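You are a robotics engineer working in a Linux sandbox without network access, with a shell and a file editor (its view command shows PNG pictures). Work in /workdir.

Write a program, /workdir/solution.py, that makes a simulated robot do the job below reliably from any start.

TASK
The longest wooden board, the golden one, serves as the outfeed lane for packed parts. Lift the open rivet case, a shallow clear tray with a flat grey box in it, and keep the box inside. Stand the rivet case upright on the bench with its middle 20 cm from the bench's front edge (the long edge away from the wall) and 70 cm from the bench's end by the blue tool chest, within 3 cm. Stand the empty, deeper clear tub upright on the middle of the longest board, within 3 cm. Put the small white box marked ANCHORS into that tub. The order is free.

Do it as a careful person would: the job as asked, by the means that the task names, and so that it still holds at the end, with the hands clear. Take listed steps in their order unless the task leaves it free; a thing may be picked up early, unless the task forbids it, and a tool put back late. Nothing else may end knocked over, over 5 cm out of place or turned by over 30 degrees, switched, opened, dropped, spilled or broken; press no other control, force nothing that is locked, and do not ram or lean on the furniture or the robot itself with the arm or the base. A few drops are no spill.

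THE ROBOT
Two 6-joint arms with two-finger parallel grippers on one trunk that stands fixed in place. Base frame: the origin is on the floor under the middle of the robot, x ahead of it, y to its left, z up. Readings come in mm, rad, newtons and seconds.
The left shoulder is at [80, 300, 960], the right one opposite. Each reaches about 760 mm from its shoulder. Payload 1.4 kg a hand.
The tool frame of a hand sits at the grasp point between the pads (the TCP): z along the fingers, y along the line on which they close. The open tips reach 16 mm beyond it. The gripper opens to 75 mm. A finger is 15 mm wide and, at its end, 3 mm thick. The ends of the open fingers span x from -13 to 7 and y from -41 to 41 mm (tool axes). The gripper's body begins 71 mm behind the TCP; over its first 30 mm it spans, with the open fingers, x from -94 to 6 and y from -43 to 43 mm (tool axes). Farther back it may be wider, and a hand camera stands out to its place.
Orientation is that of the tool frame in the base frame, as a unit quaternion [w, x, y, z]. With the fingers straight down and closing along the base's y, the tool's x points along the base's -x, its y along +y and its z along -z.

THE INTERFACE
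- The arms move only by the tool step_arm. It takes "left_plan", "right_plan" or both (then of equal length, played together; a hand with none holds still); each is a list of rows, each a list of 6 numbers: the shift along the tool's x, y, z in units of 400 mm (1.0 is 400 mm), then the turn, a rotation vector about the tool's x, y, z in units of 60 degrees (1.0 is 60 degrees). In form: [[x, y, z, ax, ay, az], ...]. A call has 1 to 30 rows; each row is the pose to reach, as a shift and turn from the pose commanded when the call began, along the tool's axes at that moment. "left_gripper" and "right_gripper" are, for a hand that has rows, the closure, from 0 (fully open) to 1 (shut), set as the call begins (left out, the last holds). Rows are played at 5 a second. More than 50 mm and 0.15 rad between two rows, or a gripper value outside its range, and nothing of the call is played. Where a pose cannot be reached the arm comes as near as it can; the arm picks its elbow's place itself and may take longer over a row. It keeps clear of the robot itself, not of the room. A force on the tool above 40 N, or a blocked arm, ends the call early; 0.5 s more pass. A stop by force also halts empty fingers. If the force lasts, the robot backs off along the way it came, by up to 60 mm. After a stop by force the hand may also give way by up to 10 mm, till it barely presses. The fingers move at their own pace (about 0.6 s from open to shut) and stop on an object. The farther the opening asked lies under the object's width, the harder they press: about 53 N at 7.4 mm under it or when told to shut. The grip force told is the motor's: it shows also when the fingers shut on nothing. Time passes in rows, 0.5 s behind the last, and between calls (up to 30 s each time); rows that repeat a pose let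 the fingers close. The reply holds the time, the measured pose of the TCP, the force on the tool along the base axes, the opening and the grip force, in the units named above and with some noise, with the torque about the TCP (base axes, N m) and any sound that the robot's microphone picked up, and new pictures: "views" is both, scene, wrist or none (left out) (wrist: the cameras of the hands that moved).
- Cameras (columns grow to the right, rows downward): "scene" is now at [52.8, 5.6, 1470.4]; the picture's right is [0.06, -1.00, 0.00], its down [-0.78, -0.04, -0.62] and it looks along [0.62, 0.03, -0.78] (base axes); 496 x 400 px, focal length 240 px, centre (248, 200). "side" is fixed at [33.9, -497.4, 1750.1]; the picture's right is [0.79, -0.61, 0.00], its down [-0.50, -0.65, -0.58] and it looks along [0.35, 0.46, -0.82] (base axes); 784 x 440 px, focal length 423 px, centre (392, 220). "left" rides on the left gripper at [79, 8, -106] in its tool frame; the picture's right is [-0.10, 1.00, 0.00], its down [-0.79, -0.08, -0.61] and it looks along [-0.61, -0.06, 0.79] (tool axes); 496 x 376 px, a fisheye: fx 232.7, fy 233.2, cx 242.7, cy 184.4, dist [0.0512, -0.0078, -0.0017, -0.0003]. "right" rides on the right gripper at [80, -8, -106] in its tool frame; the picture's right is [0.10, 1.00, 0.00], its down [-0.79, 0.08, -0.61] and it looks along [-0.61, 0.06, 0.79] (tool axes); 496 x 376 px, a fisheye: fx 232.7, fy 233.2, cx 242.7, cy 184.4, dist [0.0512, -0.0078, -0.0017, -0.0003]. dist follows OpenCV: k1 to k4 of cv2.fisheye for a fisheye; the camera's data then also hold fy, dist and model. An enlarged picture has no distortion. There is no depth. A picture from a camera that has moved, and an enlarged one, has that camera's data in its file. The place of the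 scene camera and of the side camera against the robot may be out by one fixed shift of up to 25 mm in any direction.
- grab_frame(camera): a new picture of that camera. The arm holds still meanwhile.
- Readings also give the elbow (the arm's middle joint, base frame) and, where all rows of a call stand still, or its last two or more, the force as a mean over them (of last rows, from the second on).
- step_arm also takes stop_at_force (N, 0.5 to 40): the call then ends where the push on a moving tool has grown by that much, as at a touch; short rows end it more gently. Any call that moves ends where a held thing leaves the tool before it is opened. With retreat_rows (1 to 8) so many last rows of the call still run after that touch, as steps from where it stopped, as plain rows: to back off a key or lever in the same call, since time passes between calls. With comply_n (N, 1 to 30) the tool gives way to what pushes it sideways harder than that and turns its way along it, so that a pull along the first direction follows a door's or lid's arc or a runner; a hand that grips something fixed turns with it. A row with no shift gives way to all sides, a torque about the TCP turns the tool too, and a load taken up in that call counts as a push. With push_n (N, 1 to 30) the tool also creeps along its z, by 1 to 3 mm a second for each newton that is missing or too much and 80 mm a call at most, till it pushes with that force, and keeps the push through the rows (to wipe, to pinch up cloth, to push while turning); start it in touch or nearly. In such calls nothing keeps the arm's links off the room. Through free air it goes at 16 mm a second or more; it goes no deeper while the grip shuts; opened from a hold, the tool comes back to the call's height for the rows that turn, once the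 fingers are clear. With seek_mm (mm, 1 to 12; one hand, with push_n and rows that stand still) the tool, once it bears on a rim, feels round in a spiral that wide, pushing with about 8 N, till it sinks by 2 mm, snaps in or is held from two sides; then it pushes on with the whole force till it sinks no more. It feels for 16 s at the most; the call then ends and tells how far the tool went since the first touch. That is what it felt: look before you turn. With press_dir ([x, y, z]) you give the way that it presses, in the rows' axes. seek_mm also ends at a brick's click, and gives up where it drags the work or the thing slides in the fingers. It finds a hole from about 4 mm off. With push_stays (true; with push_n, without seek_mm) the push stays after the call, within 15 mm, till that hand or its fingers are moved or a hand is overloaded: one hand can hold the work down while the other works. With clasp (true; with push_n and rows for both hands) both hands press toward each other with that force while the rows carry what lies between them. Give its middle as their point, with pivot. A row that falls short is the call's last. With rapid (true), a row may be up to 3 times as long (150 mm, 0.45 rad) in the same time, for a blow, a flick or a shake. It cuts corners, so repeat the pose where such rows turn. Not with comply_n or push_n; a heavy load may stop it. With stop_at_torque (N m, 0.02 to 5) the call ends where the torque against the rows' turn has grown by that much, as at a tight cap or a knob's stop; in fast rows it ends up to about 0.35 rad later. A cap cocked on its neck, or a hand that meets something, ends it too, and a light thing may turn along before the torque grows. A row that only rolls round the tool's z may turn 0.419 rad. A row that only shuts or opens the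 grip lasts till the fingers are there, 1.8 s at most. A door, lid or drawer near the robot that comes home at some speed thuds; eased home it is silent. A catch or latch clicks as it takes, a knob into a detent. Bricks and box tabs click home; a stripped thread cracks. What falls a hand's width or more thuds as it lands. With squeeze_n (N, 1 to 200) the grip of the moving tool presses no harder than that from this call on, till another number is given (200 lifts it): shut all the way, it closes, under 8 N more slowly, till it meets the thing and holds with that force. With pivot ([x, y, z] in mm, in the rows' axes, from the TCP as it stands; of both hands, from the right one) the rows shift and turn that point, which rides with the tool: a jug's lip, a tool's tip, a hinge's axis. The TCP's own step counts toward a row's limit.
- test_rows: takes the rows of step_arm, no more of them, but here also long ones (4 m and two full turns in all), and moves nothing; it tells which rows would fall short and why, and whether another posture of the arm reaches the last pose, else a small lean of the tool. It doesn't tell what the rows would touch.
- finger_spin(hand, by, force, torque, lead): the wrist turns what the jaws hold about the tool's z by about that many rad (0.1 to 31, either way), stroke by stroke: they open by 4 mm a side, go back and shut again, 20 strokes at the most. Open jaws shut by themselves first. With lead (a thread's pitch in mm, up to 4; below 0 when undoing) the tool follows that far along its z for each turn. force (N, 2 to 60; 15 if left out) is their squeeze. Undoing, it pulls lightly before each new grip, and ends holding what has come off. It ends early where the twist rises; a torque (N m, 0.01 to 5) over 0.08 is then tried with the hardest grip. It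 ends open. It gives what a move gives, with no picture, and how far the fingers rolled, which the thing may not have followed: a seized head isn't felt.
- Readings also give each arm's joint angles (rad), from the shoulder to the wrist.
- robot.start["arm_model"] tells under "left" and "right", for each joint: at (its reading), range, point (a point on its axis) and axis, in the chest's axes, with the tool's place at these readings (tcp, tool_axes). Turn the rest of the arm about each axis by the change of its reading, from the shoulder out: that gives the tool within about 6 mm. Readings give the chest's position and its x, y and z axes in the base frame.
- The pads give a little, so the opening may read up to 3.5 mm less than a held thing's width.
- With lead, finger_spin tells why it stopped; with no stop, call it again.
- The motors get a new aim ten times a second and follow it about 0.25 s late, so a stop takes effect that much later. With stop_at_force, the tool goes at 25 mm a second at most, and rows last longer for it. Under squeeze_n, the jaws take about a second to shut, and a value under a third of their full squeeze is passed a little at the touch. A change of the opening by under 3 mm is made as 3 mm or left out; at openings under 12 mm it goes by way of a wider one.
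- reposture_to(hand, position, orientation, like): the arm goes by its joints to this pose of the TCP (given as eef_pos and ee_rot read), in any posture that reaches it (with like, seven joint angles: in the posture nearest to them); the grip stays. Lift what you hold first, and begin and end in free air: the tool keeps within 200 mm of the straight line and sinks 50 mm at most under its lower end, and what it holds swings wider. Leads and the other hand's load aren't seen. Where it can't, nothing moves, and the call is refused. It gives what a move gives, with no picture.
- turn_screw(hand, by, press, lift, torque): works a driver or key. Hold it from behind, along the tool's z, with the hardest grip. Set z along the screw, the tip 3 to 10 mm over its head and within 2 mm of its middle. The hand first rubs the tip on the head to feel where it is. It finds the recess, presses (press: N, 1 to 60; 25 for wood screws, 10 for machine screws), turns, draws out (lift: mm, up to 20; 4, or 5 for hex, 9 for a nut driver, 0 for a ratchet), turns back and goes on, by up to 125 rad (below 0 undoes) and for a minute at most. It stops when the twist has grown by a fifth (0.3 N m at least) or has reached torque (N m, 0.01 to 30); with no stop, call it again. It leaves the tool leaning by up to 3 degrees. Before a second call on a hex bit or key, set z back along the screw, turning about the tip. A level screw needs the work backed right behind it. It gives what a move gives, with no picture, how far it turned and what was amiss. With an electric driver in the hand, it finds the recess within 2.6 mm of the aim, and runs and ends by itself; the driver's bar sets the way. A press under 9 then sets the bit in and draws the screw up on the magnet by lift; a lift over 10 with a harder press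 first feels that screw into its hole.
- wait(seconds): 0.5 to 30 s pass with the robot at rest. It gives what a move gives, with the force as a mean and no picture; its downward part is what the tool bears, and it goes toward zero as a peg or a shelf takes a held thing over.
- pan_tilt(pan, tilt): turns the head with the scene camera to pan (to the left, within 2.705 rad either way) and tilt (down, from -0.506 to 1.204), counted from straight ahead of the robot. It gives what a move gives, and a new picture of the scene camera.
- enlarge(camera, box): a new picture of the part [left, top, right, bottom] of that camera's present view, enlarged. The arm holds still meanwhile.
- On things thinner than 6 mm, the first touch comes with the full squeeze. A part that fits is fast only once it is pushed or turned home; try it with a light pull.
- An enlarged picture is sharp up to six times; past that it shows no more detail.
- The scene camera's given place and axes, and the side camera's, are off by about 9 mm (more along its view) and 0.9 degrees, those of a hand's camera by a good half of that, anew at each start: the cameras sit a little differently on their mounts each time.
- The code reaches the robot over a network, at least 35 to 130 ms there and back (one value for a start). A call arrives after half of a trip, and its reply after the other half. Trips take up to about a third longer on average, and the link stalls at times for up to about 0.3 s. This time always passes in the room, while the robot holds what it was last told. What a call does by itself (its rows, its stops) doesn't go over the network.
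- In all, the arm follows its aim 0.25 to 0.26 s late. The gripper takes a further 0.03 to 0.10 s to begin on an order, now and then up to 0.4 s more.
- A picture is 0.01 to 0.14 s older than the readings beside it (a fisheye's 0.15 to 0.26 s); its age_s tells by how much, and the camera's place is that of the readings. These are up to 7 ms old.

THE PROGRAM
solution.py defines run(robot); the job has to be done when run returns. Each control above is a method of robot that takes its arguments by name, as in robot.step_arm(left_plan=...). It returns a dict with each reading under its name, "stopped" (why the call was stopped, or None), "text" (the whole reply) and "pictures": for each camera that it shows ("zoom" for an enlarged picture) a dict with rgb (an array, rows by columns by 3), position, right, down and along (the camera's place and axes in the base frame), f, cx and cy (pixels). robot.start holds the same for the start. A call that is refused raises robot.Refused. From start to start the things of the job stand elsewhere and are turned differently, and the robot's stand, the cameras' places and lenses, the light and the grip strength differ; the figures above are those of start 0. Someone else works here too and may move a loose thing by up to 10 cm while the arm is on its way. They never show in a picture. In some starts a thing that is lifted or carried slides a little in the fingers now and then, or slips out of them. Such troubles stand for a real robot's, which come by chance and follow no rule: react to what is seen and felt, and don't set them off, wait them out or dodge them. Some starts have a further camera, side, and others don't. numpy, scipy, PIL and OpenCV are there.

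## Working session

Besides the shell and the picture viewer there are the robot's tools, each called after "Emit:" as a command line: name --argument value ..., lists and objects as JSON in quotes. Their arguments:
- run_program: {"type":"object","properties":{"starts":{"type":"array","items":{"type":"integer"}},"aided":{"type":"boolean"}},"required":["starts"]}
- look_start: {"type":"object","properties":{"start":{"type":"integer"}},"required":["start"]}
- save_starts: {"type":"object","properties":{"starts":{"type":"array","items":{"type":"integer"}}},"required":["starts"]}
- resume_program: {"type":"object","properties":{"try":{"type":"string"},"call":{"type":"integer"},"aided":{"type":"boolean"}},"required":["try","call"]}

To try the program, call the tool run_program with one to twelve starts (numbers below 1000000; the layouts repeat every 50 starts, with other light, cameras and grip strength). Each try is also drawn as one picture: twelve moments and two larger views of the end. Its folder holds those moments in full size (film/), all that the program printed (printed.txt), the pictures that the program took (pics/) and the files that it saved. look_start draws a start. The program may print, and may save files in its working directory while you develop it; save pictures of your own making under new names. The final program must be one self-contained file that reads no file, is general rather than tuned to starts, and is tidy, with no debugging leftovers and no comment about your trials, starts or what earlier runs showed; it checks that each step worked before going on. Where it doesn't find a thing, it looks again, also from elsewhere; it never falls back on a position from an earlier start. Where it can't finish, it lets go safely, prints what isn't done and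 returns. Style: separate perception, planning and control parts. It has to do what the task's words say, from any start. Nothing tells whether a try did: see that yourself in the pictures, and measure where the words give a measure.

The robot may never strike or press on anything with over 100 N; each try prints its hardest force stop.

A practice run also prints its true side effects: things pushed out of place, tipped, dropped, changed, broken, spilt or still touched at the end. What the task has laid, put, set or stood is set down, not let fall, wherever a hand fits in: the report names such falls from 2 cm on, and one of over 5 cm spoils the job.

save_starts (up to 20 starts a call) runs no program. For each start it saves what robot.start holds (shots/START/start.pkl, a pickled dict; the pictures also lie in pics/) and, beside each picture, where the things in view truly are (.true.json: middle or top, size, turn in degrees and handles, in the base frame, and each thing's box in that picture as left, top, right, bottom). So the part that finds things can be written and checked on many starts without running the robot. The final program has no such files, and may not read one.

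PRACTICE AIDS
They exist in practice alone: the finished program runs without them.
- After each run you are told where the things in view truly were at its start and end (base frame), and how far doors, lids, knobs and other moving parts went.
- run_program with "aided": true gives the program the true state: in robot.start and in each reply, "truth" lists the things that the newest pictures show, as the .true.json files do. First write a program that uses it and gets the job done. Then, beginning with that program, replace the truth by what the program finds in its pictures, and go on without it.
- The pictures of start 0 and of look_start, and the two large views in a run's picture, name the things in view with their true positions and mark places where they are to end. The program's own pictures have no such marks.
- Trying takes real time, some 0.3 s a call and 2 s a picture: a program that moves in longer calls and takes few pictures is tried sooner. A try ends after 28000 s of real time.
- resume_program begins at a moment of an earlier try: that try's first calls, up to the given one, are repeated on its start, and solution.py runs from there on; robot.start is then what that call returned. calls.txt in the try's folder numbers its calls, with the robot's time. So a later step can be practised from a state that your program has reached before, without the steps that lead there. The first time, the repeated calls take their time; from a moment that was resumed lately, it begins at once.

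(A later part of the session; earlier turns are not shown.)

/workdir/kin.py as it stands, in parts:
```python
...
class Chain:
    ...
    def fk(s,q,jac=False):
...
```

View /workdir/view/a.png

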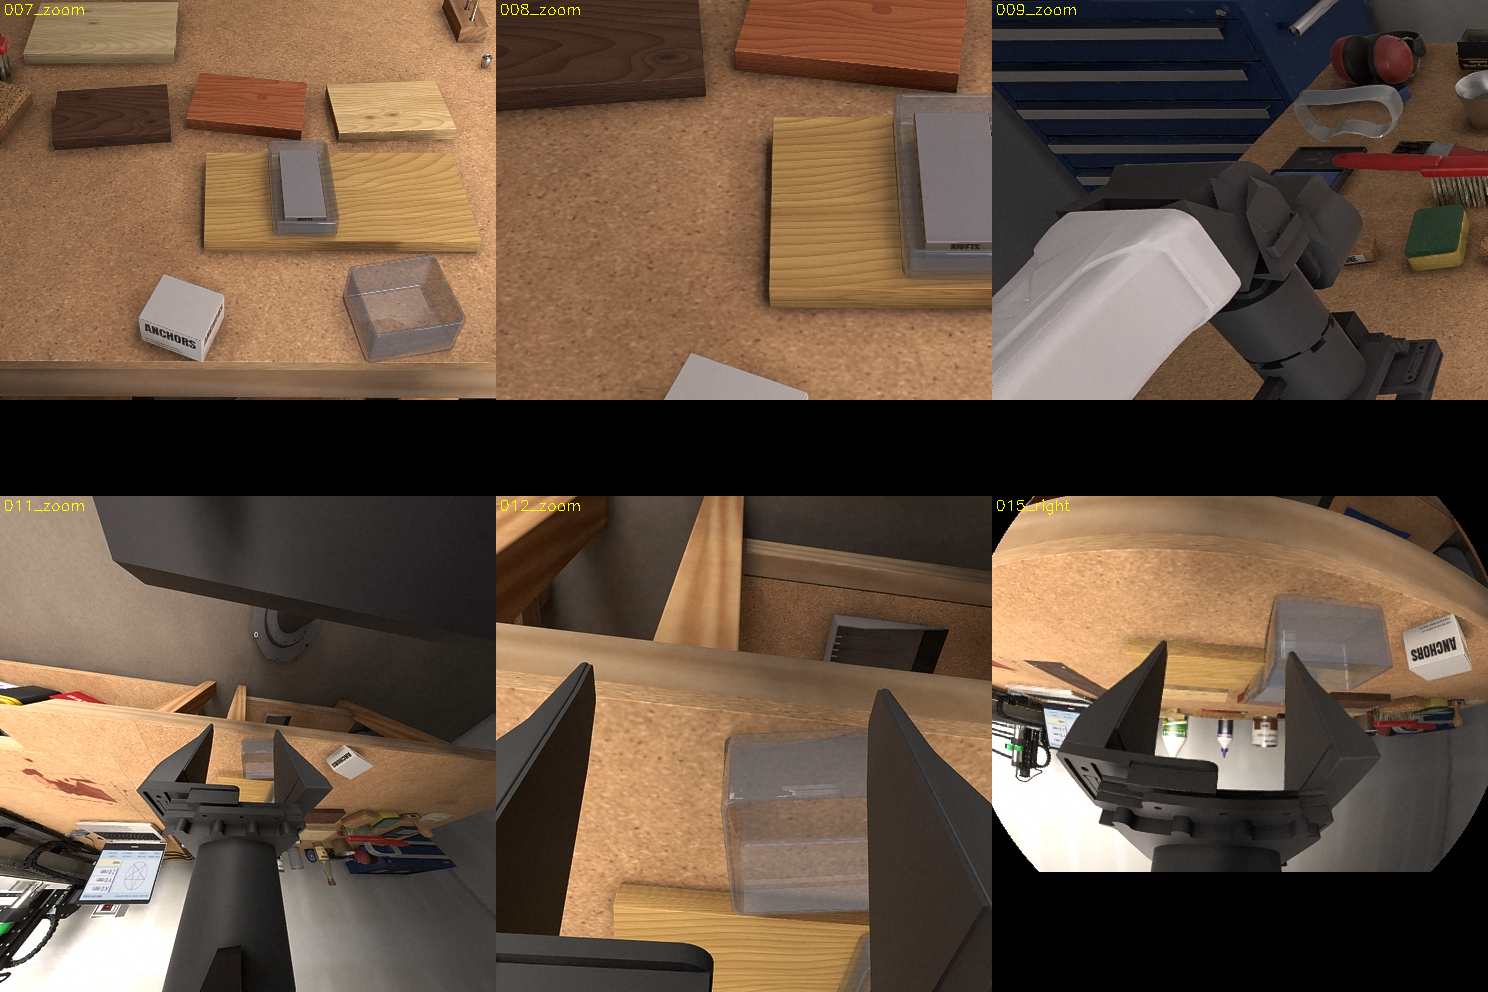

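View /workdir/view/b.png

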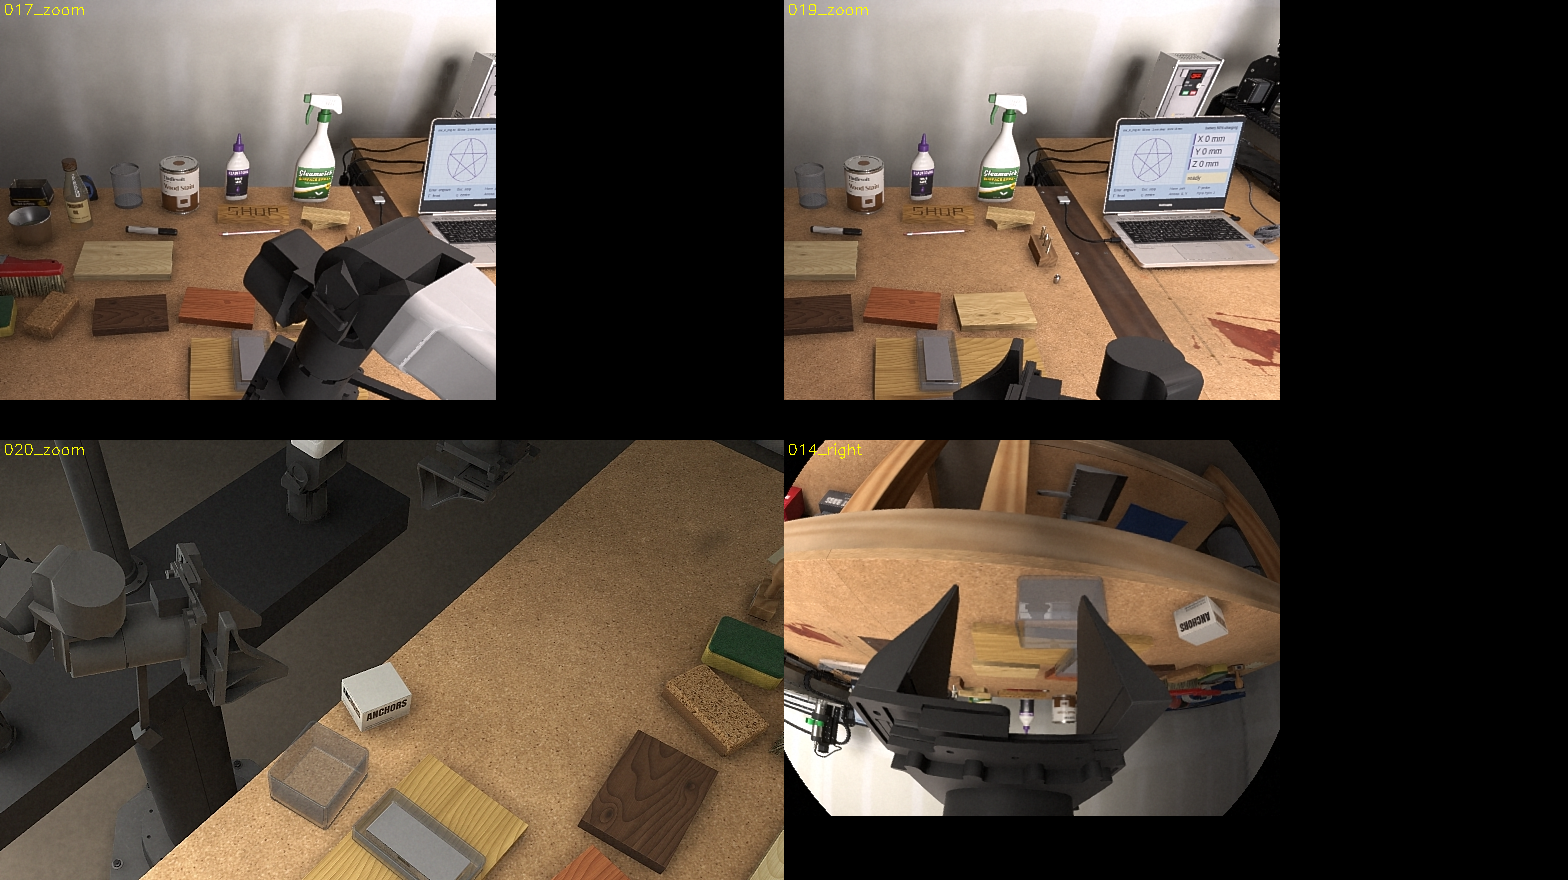

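```bash
cd /workdir && python3 -c "
import pickle,numpy as np
from kin import *
L=pickle.load(open('runs/002_start1/log.pkl','rb'))
st=L[0][1]
c=Chain(st,'right')
for k,r in L:
    if k=='move':
        q=np.array(r['right_joint angles'])[c.k]
        p,R=c.fk(q)
        w,x,y,z=r['right_ee_rot'];Rm=Rot.from_quat([x,y,z,w]).as_matrix()
        s=''
        if 'right' in r.get('pictures',{}):
            P=r['pictures']['right'];C=np.array([P['right'],P['down'],P['along']]).T
            s=(np.round(Rm.T@(P['position']-r['right_eef_pos']),1),np.round(R.T@C,3).tolist())
        print(np.round(p-r['right_eef_pos'],1),np.round(Rot.from_matrix(R@Rm.T).as_rotvec(degrees=True),2),s)
print(L[-5][1].keys())
"; cat runs/002_start1/pics/012_zoom.json; for s in 0 1 2 3 4 5; do cat shots/$s/pics/000_right.json | cut -c130-; echo; done
python3 -c "
import pickle,numpy as np
from scipy.spatial.transform import Rotation as Rot
for s in range(8):
  st=pickle.load(open(f'/workdir/shots/{s}/start.pkl','rb'))
  for h in ('left','right'):
    w,x,y,z=st[h+'_ee_rot'];Rm=Rot.from_quat([x,y,z,w]).as_matrix()
    P=st['pictures'][h];C=np.array([P['right'],P['down'],P['along']]).T
    print(s,h,np.round(Rm.T@(P['position']-st[h+'_eef_pos']),1),np.round(Rm.T@C[:,2],3),P['f'])
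"
```

```text
[ 0.1  0.2 -0.4] [ 0.05 -0.03 -0.  ] 
[ 0.5  0.1 -0.2] [ 0.04  0.03 -0.  ] 
[ 0.4  0.  -0.2] [ 0.04  0.03 -0.  ] 
[-0.1 -0.4  0.1] [ 0.03 -0.08  0.05] 
[ 0.1 -0.3  0.2] [ 0.06 -0.08 -0.06] (array([  80.4,   -7.5, -105.4]), [[0.1, -0.787, -0.608], [0.995, 0.079, 0.06], [0.001, -0.611, 0.791]])
[ 0.  -0.3 -0.4] [ 0.   -0.03 -0.06] (array([  80.6,   -7.6, -105.4]), [[0.1, -0.787, -0.609], [0.995, 0.079, 0.061], [0.0, -0.612, 0.791]])
[0.1 0.2 0.1] [ 0.04 -0.11  0.03] (array([  80.9,   -7.1, -106.2]), [[0.099, -0.787, -0.609], [0.995, 0.078, 0.06], [0.001, -0.612, 0.791]])
[-0.2 -0.1 -0.1] [0.02 0.13 0.17] (array([  80.5,   -7.8, -106.7]), [[0.097, -0.787, -0.609], [0.995, 0.078, 0.058], [0.001, -0.612, 0.791]])
[0.1 0.  0. ] [ 0.04 -0.06  0.06] (array([  79.8,   -6.6, -105.7]), [[0.098, -0.788, -0.608], [0.995, 0.077, 0.06], [-0.0, -0.611, 0.792]])
[-0.1 -0.3 -0.7] [-0.03  0.09 -0.03] (array([  80.2,   -6.5, -106.7]), [[0.099, -0.786, -0.61], [0.995, 0.077, 0.061], [-0.001, -0.613, 0.79]])
dict_keys(['stopped', 'text', 'time_s', 'left_eef_pos', 'left_ee_rot', 'left_wrist_force', 'left_wrist_torque', 'left_grip_width', 'left_grasp_force', 'left_joint angles', 'left_elbow', 'right_eef_pos', 'right_ee_rot', 'right_wrist_force', 'right_wrist_torque', 'right_grip_width', 'right_grasp_force', 'right_joint angles', 'right_elbow', 'right hand out of reach, approached as far as the arm can', "right joints allow a turn about the tool's z of", 'chest position', 'chest axes', 'head pan, tilt', 'truth', 'pictures'])
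{"position": [239.0, -238.3, 1136.5], "right": [-0.1739, 0.9848, 0.0032], "down": [0.7648, 0.133, 0.6304], "along": [0.6203, 0.112, -0.7763], "f": 524.8, "cx": 255.2, "cy": 259.5, "age_s": 0.195}582, -0.7892], "f": 232.7, "cx": 242.7, "cy": 184.4, "fy": 233.2, "dist": [0.0512, -0.0078, -0.0017, -0.0003], "model": "fisheye", "age_s": 0.201}

46, -0.7859], "f": 232.7, "cx": 242.7, "cy": 184.4, "fy": 233.2, "dist": [0.0512, -0.0078, -0.0017, -0.0003], "model": "fisheye", "age_s": 0.189}

05, -0.7959], "f": 232.7, "cx": 242.7, "cy": 184.4, "fy": 233.2, "dist": [0.0512, -0.0078, -0.0017, -0.0003], "model": "fisheye", "age_s": 0.216}

6, -0.7865], "f": 232.7, "cx": 242.7, "cy": 184.4, "fy": 233.2, "dist": [0.0512, -0.0078, -0.0017, -0.0003], "model": "fisheye", "age_s": 0.179}

42, -0.789], "f": 232.7, "cx": 242.7, "cy": 184.4, "fy": 233.2, "dist": [0.0512, -0.0078, -0.0017, -0.0003], "model": "fisheye", "age_s": 0.175}

8, -0.7892], "f": 232.7, "cx": 242.7, "cy": 184.4, "fy": 233.2, "dist": [0.0512, -0.0078, -0.0017, -0.0003], "model": "fisheye", "age_s": 0.2}

0 left [  79.2    8.2 -106.2] [-0.607 -0.059  0.792] 232.7
0 right [  80.5   -7.5 -105.7] [-0.608  0.06   0.792] 232.7
1 left [  79.5    8.4 -106. ] [-0.609 -0.061  0.791] 232.7
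1 right [  80.7   -7.3 -105.4] [-0.61   0.061  0.79 ] 232.7
2 left [  79.7    7.9 -106.1] [-0.609 -0.059  0.791] 232.7
2 right [  80.1   -8.1 -105.6] [-0.61   0.058  0.79 ] 232.7
3 left [  79.9    7.1 -105.4] [-0.608 -0.058  0.792] 232.7
3 right [  78.7   -7.3 -105.1] [-0.609  0.06   0.791] 232.7
4 left [  79.7    8.5 -105.6] [-0.609 -0.059  0.791] 232.7
4 right [  80.6   -8.  -105.5] [-0.609  0.062  0.791] 232.7
5 left [  79.     8.  -106.3] [-0.608 -0.062  0.792] 232.7
5 right [  79.3   -6.9 -105.7] [-0.608  0.058  0.792] 232.7
6 left [  79.8    7.3 -106. ] [-0.609 -0.058  0.791] 232.7
6 right [  78.9   -8.8 -105.1] [-0.61  0.06  0.79] 232.7
7 left [  79.     7.3 -106.1] [-0.609 -0.06   0.791] 232.7
7 right [  78.4   -7.5 -105.1] [-0.61  0.06  0.79] 232.7
```

```bash
cd /workdir && mkdir -p exp && cat > exp/base.py <<'E'
import numpy as np, pickle, cv2
from scipy.spatial.transform import Rotation as Rot
LOG=[]
def rotm(v):
    return cv2.Rodrigues(np.asarray(v,float))[0]
def rotv(R):
    return Rot.from_matrix(R).as_rotvec()
def pose(R,p):
    T=np.eye(4);T[:3,:3]=R;T[:3,3]=p;return T
def inv(T):
    return pose(T[:3,:3].T,-T[:3,:3].T@T[:3,3])
def ori(az,tilt,roll=0):
    return Rot.from_euler('ZY',[az,-tilt],degrees=True).as_matrix()@np.diag([-1.,1,-1])@rotm([0,0,np.radians(roll)])
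def P(x,y,z,az=0,tilt=0,roll=0): return pose(ori(az,tilt,roll),[x,y,z])
def reading(r,h):
    w,x,y,z=r[h+'_ee_rot']
    return pose(Rot.from_quat([x,y,z,w]).as_matrix(),r[h+'_eef_pos'])
class Chain:
    def __init__(s, start, side):
        m=start['arm_model'][side]
        k=[i for i,a in enumerate(m['axis']) if np.linalg.norm(a)>.5]
        s.k=k
        s.at=np.array(m['at'])[k]; s.rng=np.array(m['range'])[k]
        c=np.array(start['chest position'])
        s.pt=np.array(m['point'])[k]+c; s.ax=np.array(m['axis'])[k]; s.ax/=np.linalg.norm(s.ax,axis=1)[:,None]
        s.T0=pose(Rot.from_matrix(np.array(m['tool_axes']).T).as_matrix(),np.array(m['tcp'])+c)
    def fk(s,q,jac=False):
        R=np.eye(3);t=np.zeros(3);A=[];Q=[]
        for i in range(6):
            A.append(R@s.ax[i]);Q.append(R@s.pt[i]+t)
            r=rotm(s.ax[i]*(q[i]-s.at[i]))
            t=t+R@(s.pt[i]-r@s.pt[i]);R=R@r
        T=pose(R,t)@s.T0
        if jac:
            A=np.array(A);Q=np.array(Q)
            return T,np.vstack([np.cross(A,T[:3,3]-Q).T,A.T]),Q
        return T
    def ik(s,T,q=None):
        q=np.array([0,.5,1.3,.8,1.57,0]) if q is None else q.copy()
        for it in range(60):
            F,J,_=s.fk(q,True)
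            e=np.r_[T[:3,3]-F[:3,3],200*rotv(T[:3,:3]@F[:3,:3].T)]
            J=J.copy();J[3:]*=200
            if np.linalg.norm(e)<.05:break
            dq=J.T@np.linalg.solve(J@J.T+25*np.eye(6),e)
            dq*=min(1,.4/np.abs(dq).max())
            q=np.clip(q+dq,s.rng[:,0]+.03,s.rng[:,1]-.03)
        return q,np.linalg.norm(e)
class A:
    def __init__(s,robot,h):
        s.r=robot;s.h=h;s.cmd=reading(robot.start,h);s.c=Chain(robot.start,h);s.last=robot.start
    def play(s,Ts,tag='move',**kw):
        for i in range(0,len(Ts),30):
            part=Ts[i:i+30]
            rows=[]
            for T in part:
                D=inv(s.cmd)@T
                rows.append([float(v) for v in np.r_[D[:3,3]/400,rotv(D[:3,:3])/np.radians(60)]])
            r=s.r.step_arm(**{s.h+'_plan':rows},**kw)
            s.cmd=part[-1];s.last=r
            M=reading(r,s.h)
            short='out of reach' in r['text']
            print(s.h,tag,'cmd',np.round(s.cmd[:3,3],1),'err',np.round(M[:3,3]-s.cmd[:3,3],1),np.round(np.degrees(rotv(M[:3,:3]@s.cmd[:3,:3].T)),2),r['stopped'],'t',r['time_s'],'F',r[s.h+'_wrist_force'],'w',r[s.h+'_grip_width'],'SHORT' if short else '')
            LOG.append((tag,s.h,s.cmd.copy(),r))
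            if short or r['stopped']:
                print([l for l in r['text'].split('\n') if not l.startswith(('left_','right_','chest','head'))])
                s.cmd=M;break
        return r
    def line(s,T,step=30,hold=2,**kw):
        D=inv(s.cmd)@T;rv=rotv(D[:3,:3])
        n=int(max(1,np.ceil(np.linalg.norm(D[:3,3])/step),np.ceil(np.linalg.norm(rv)/.1)))
        return s.play([s.cmd@pose(rotm(rv*min(1,(i+1)/n)),D[:3,3]*min(1,(i+1)/n)) for i in range(n+hold)],**kw)
    def joint(s,T,hold=2,**kw):
        q0,e=s.c.ik(s.cmd,np.array(s.last[s.h+'_joint angles'])[s.c.k])
        q1,e=s.c.ik(T,q0)
        if e>.5: print('IK fail',T[:3,3],e);return None
        n=1
        while True:
            Ts=[s.cmd]+[s.c.fk(q0+(q1-q0)*(i+1)/n) for i in range(n)]
            if all(np.linalg.norm(b[:3,3]-a[:3,3])<35 and np.linalg.norm(rotv(a[:3,:3].T@b[:3,:3]))<.12 for a,b in zip(Ts,Ts[1:])):break
            n+=1
        return s.play(Ts[1:]+[Ts[-1]]*hold,**kw)
    def grip(s,c,**kw):
        return s.play([s.cmd]*5,**{s.h+'_gripper':c},**kw)
    def zoom(s,box,tag):
        r=s.r.enlarge(camera=s.h,box=box);LOG.append((tag,s.h,s.cmd.copy(),dict(r,state=s.last)));return r
def project(p,X):
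    C=np.array([p['right'],p['down'],p['along']]);Y=(np.asarray(X,float)-p['position'])@C.T
    return Y[...,:2]/Y[...,2:]*p['f']+[p['cx'],p['cy']]
def scene_zoom(robot,base,X,w,tag):
    u=project(base,X);h=w*400/496
    u=np.clip(u,[w/2,h/2],[496-w/2,400-h/2])
    r=robot.enlarge(camera='scene',box=[int(round(v)) for v in (u[0]-w/2,u[1]-h/2,u[0]+w/2,u[1]+h/2)])
    LOG.append((tag,'scene',None,r));return r
def stow(L,R):
    for a,sg in ((L,1),(R,-1)):
        T=a.cmd.copy();T[2,3]=max(T[2,3],1020);a.line(T)
        a.joint(P(60+270*np.cos(1.2),sg*(300+270*np.sin(1.2)),1080,sg*69,25))
E
cat > exp/e2.py <<'E'
def run(robot):
    L=A(robot,'left');R=A(robot,'right')
    LOG.append(('start',None,None,robot.start))
    T={t['name']:t for t in robot.start['truth']}
    bx,by,_=T['oak sign board']['centre']
    stow(L,R)
    r=robot.pan_tilt(pan=.2,tilt=.85);LOG.append(('pan','scene',None,r));base=r['pictures']['scene']
    for x in (bx-150,bx+20):
        for y in (by-170,by,by+170,by+340):
            scene_zoom(robot,base,[x,y,920],100,'tile')
    for X in ([bx-150,by+930,920],[bx+200,by+930,920],[bx+550,by+930,920],[bx-200,by+600,920]):
        scene_zoom(robot,base,X,140,'end')
    for a,sg,y0 in ((R,-1,by-40),(L,1,by+250)):
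        a.joint(P(340,sg*300,1100,0,30))
        poses=[P(bx-120,y0,1080,0,30),P(bx-120,y0,1030,0,30),P(bx-130,y0,1020,0,15),P(bx-130,y0,1020,40,20),P(bx-130,y0,1020,-40,20),P(bx-45,y0,1040,0,42),P(bx-45,y0+50,1020,0,45),P(bx-45,y0+50,1020,0,35),P(bx-100,y0+50,1060,-sg*25,30),P(bx-120,y0,1080,0,30)]
        for k,T in enumerate(poses):
            if a.joint(T,views='wrist') is None: continue
            a.zoom([63,20,423,290],'wide')
        a.zoom([143,110,343,310],'fing_open')
        a.grip(.6);a.zoom([143,110,343,310],'fing_mid')
        a.grip(1);a.zoom([143,110,343,310],'fing_shut')
        a.grip(0)
        T0=a.cmd.copy()
        for ax in (1,2,0):
            for d in (1,2,3,4,6,8,7,6,5,4,2,0):
                T=T0.copy();T[ax,3]+=d;a.line(T,tag='step')
        a.joint(P(340,sg*300,1100,0,30))
        for k,T in enumerate([P(400,sg*60,1150,-sg*80,75),P(400,sg*60,1150,-sg*80,75,sg*-60),P(400,sg*60,1150,-sg*80,75,sg*60),P(430,sg*60,1150,0,75)]):
            if a is L: break
            if a.joint(T) is None: continue
            scene_zoom(robot,base,(T@[0,0,-60,1])[:3],170,'hand')
            scene_zoom(robot,base,(T@[0,0,-20,1])[:3],84,'hand')
        a.joint(P(340,sg*300,1100,0,30))
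        a.joint(P(60+270*np.cos(1.2),sg*(300+270*np.sin(1.2)),1080,sg*69,25))
    pickle.dump(LOG,open('log.pkl','wb'))
E
cat exp/base.py exp/e2.py > solution.py
```

```text
(no output)
```

Emit:
run_program --starts '[2,0]' --aided true

```text
start 2: the program ran to its end; ended at 187 s after 159 calls; force stops 0; side effects: none; picture: runs/003_start2/film.png
truly, at the start (base frame, mm): rivet case middle [590.0, -90.0, 950.0], turned -90.0 degrees; bench wing top top [870.0, 180.0, 920.0], turned -90.0 degrees; wall anchor tub middle [440.0, -117.0, 946.0], turned -14.0 degrees; oak sign board middle [590.0, -130.0, 929.0], turned -90.0 degrees; box of anchors middle [451.0, 80.0, 940.0], turned -24.0 degrees; box of rivets middle [590.0, -90.0, 950.0], turned -90.0 degrees; sanding block middle [735.0, 305.0, 935.0], turned -18.0 degrees; sponge middle [725.0, 415.0, 936.0]
truly, at the end (base frame, mm): rivet case middle [590.0, -90.0, 950.0], turned -90.0 degrees; bench wing top top [870.0, 180.0, 920.0], turned -90.0 degrees; wall anchor tub middle [440.0, -117.0, 946.0], turned -14.0 degrees; oak sign board middle [590.0, -130.0, 929.0], turned -90.0 degrees; box of anchors middle [451.0, 80.0, 940.0], turned -24.0 degrees
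.] err [-0.2  0.1  2.2] [-0.19 -0.38 -0.17] None t 159.1 F [-4.1, 3.4, -3.9] w 75.0 
left step cmd [ 470.  120. 1087.] err [-0.3  0.2  3.2] [-0.19 -0.38 -0.17] None t 160.2 F [0.3, 0.6, 1.3] w 75.0 
left step cmd [ 470.  120. 1086.] err [-0.4  0.3  3.5] [-0.27 -0.27 -0.31] None t 161.4 F [0.7, 0.2, 2.3] w 75.0 
left step cmd [ 470.  120. 1085.] err [-0.5  0.7  1.5] [-0.08  0.09 -0.14] None t 162.6 F [1.5, -0.3, 0.9] w 75.0 
left step cmd [ 470.  120. 1084.] err [ 0.1  0.6 -1.1] [ 0.03  0.34 -0.11] None t 163.8 F [3.1, -1.9, 2.2] w 75.0 
left step cmd [ 470.  120. 1082.] err [ 0.6  0.2 -3.4] [ 0.17  0.57 -0.19] None t 165.0 F [4.7, -2.6, 2.3] w 75.0 
left step cmd [ 470.  120. 1080.] err [ 0.7 -0.1 -3.7] [ 0.28  0.82 -0.16] None t 166.2 F [4.9, -2.1, 4.1] w 75.0 
left step cmd [ 471.  120. 1080.] err [-0.2 -0.  -3.7] [ 0.28  0.82 -0.16] None t 167.4 F [3.2, -0.7, 1.8] w 75.0 
left step cmd [ 472.  120. 1080.] err [-0.6 -0.3 -2.5] [ 0.17  0.57 -0.19] None t 168.6 F [-2.2, 1.1, -1.5] w 75.0 
left step cmd [ 473.  120. 1080.] err [-1.3  0.1 -2.4] [ 0.14  0.57 -0.08] None t 169.7 F [-0.6, -0.2, -0.9] w 75.0 
left step cmd [ 474.  120. 1080.] err [-1.8 -0.  -0.8] [ 0.14  0.34 -0.08] None t 170.9 F [-3.9, 2.2, -3.7] w 75.0 
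left step cmd [ 476.  120. 1080.] err [-1.1 -0.7  1.8] [-0.11 -0.27 -0.03] None t 172.1 F [-4.1, 2.6, -3.1] w 75.0 
left step cmd [ 478.  120. 1080.] err [-1.  -1.3  1.8] [-0.25 -0.38  0.05] None t 173.3 F [-4.9, 2.8, -4.6] w 75.0 
left step cmd [ 477.  120. 1080.] err [-0.2 -1.6  1.8] [-0.22 -0.38 -0.06] None t 174.5 F [-0.8, 1.0, -1.8] w 75.0 
left step cmd [ 476.  120. 1080.] err [ 0.8 -1.6  1.8] [-0.22 -0.38 -0.06] None t 175.7 F [-2.3, 0.7, -1.4] w 75.0 
left step cmd [ 475.  120. 1080.] err [ 0.6 -1.2 -0.3] [-0.11 -0.02 -0.03] None t 176.9 F [2.3, -2.0, 2.9] w 75.0 
left step cmd [ 474.  120. 1080.] err [ 0.6 -0.8 -3.9] [ 0.14  0.57 -0.08] None t 178.1 F [3.5, -2.5, 2.4] w 75.0 
left step cmd [ 472.  120. 1080.] err [ 0.7 -1.  -4.9] [ 0.39  0.82 -0.13] None t 179.3 F [4.0, -2.1, 3.3] w 75.0 
left step cmd [ 470.  120. 1080.] err [ 0.7 -0.3 -4.6] [ 0.28  0.82 -0.16] None t 180.4 F [5.7, -3.5, 2.8] w 75.0 
left move cmd [ 340.  300. 1100.] err [ 0.4 -1.2  1. ] [0.22 0.34 0.06] None t 183.1 F [1.5, -0.6, 3.0] w 75.0 
left move cmd [ 340.  300. 1100.] err [ 0.4 -1.2  1. ] [0.22 0.34 0.06] None t 184.3 F [3.1, -2.0, 3.5] w 75.0 
left move cmd [ 157.8  551.6 1080. ] err [ 0.7 -0.3  2.1] [0.59 0.   0.16] None t 187.4 F [1.1, -0.1, 1.7] w 75.0

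start 0: the program ran to its end; ended at 184 s after 159 calls; force stops 0; side effects: none; picture: runs/003_start0/film.png
truly, at the start (base frame, mm): rivet case middle [540.0, 10.0, 950.0], turned -90.0 degrees; bench wing top top [820.0, 280.0, 920.0], turned -90.0 degrees; wall anchor tub middle [406.0, -133.0, 946.0], turned -94.0 degrees; oak sign board middle [540.0, -30.0, 929.0], turned -90.0 degrees; box of anchors middle [391.0, 193.0, 940.0], turned -55.0 degrees; box of rivets middle [540.0, 10.0, 950.0], turned -90.0 degrees; walnut blank middle [690.0, 245.0, 929.0], turned -84.0 degrees; sanding block middle [685.0, 405.0, 935.0], turned -18.0 degrees; sponge middle [675.0, 515.0, 936.0]
truly, at the end (base frame, mm): rivet case middle [540.0, 10.0, 950.0], turned -90.0 degrees; bench wing top top [820.0, 280.0, 920.0], turned -90.0 degrees; wall anchor tub middle [410.0, -38.0, 946.0], turned -94.0 degrees; oak sign board middle [540.0, -30.0, 929.0], turned -90.0 degrees; box of anchors middle [391.0, 193.0, 940.0], turned -55.0 degrees
.] err [-0.4  1.3 -0.5] [-0.38 -0.16 -0.34] None t 156.2 F [-3.9, 2.2, -4.0] w 74.9 
left step cmd [ 420.  220. 1087.] err [-0.3  1.5  0.5] [-0.3  -0.16 -0.2 ] None t 157.3 F [-0.9, 0.9, -1.1] w 74.9 
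left step cmd [ 420.  220. 1086.] err [-0.4  1.2  1.4] [-0.38 -0.16 -0.34] None t 158.5 F [-0.5, 0.8, 0.3] w 74.9 
left step cmd [ 420.  220. 1085.] err [-0.5  1.2  1.6] [-0.22 -0.13 -0.06] None t 159.7 F [1.2, 0.7, 2.2] w 74.9 
left step cmd [ 420.  220. 1084.] err [-0.9  1.5  0.5] [-0.27  0.09 -0.31] None t 160.9 F [1.5, -0.1, 2.8] w 74.9 
left step cmd [ 420.  220. 1082.] err [-0.9  1.3  1.3] [-0.27  0.21 -0.31] None t 162.1 F [1.8, -1.0, 3.1] w 74.9 
left step cmd [ 420.  220. 1080.] err [-0.3  0.9 -0.6] [-0.19  0.46 -0.17] None t 163.3 F [2.2, -0.5, 2.4] w 74.9 
left step cmd [ 421.  220. 1080.] err [-1.1  0.6 -0.5] [-0.19  0.35 -0.17] None t 164.5 F [2.3, -0.2, 2.6] w 74.9 
left step cmd [ 422.  220. 1080.] err [-2.1  0.6 -0.5] [-0.19  0.35 -0.17] None t 165.7 F [2.3, 1.3, 1.3] w 74.9 
left step cmd [ 423.  220. 1080.] err [-2.9  0.9 -0.5] [-0.19  0.35 -0.17] None t 166.9 F [-2.5, 1.4, -0.4] w 74.9 
left step cmd [ 424.  220. 1080.] err [-3.8  0.6 -0.7] [-0.19  0.46 -0.17] None t 168.1 F [-2.1, 1.1, -2.7] w 74.9 
left step cmd [ 426.  220. 1080.] err [-2.6  0.8 -0.9] [-0.22  0.35 -0.06] None t 169.2 F [-4.2, 0.6, -3.0] w 74.9 
left step cmd [ 428.  220. 1080.] err [-2.2  0.2  0.1] [-0.3   0.09 -0.2 ] None t 170.4 F [-4.4, 1.4, -3.2] w 74.9 
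left step cmd [ 427.  220. 1080.] err [-1.3  0.3  0.1] [-0.3   0.09 -0.2 ] None t 171.6 F [-1.5, 0.2, -1.5] w 74.9 
left step cmd [ 426.  220. 1080.] err [-0.3  0.6  0.1] [-0.22  0.09 -0.06] None t 172.8 F [1.2, -0.5, 0.0] w 74.9 
left step cmd [ 425.  220. 1080.] err [0.7 0.6 0. ] [-0.22  0.09 -0.06] None t 174.0 F [0.8, -1.0, 1.0] w 74.9 
left step cmd [ 424.  220. 1080.] err [ 1.4  0.2 -0.2] [-0.3   0.09 -0.2 ] None t 175.1 F [3.8, -0.9, 2.9] w 74.9 
left step cmd [ 422.  220. 1080.] err [ 1.4 -0.1 -2.2] [-0.19  0.46 -0.17] None t 176.3 F [3.1, -0.1, 2.3] w 74.9 
left step cmd [ 420.  220. 1080.] err [ 1.1  0.5 -2.1] [-0.19  0.46 -0.17] None t 177.5 F [2.6, -0.5, 2.6] w 74.9 
left move cmd [ 340.  300. 1100.] err [ 4.1 -1.1  1.3] [ 0.08 -0.27  0.14] None t 179.3 F [1.9, -1.6, 3.3] w 74.9 
left move cmd [ 340.  300. 1100.] err [ 4.1 -1.1  1.3] [ 0.05 -0.27  0.25] None t 180.4 F [2.5, -1.0, 1.6] w 74.9 
left move cmd [ 157.8  551.6 1080. ] err [1.5 0.3 0.9] [ 0.23 -0.11  0.2 ] None t 183.7 F [0.5, 0.9, 1.0] w 74.9
```

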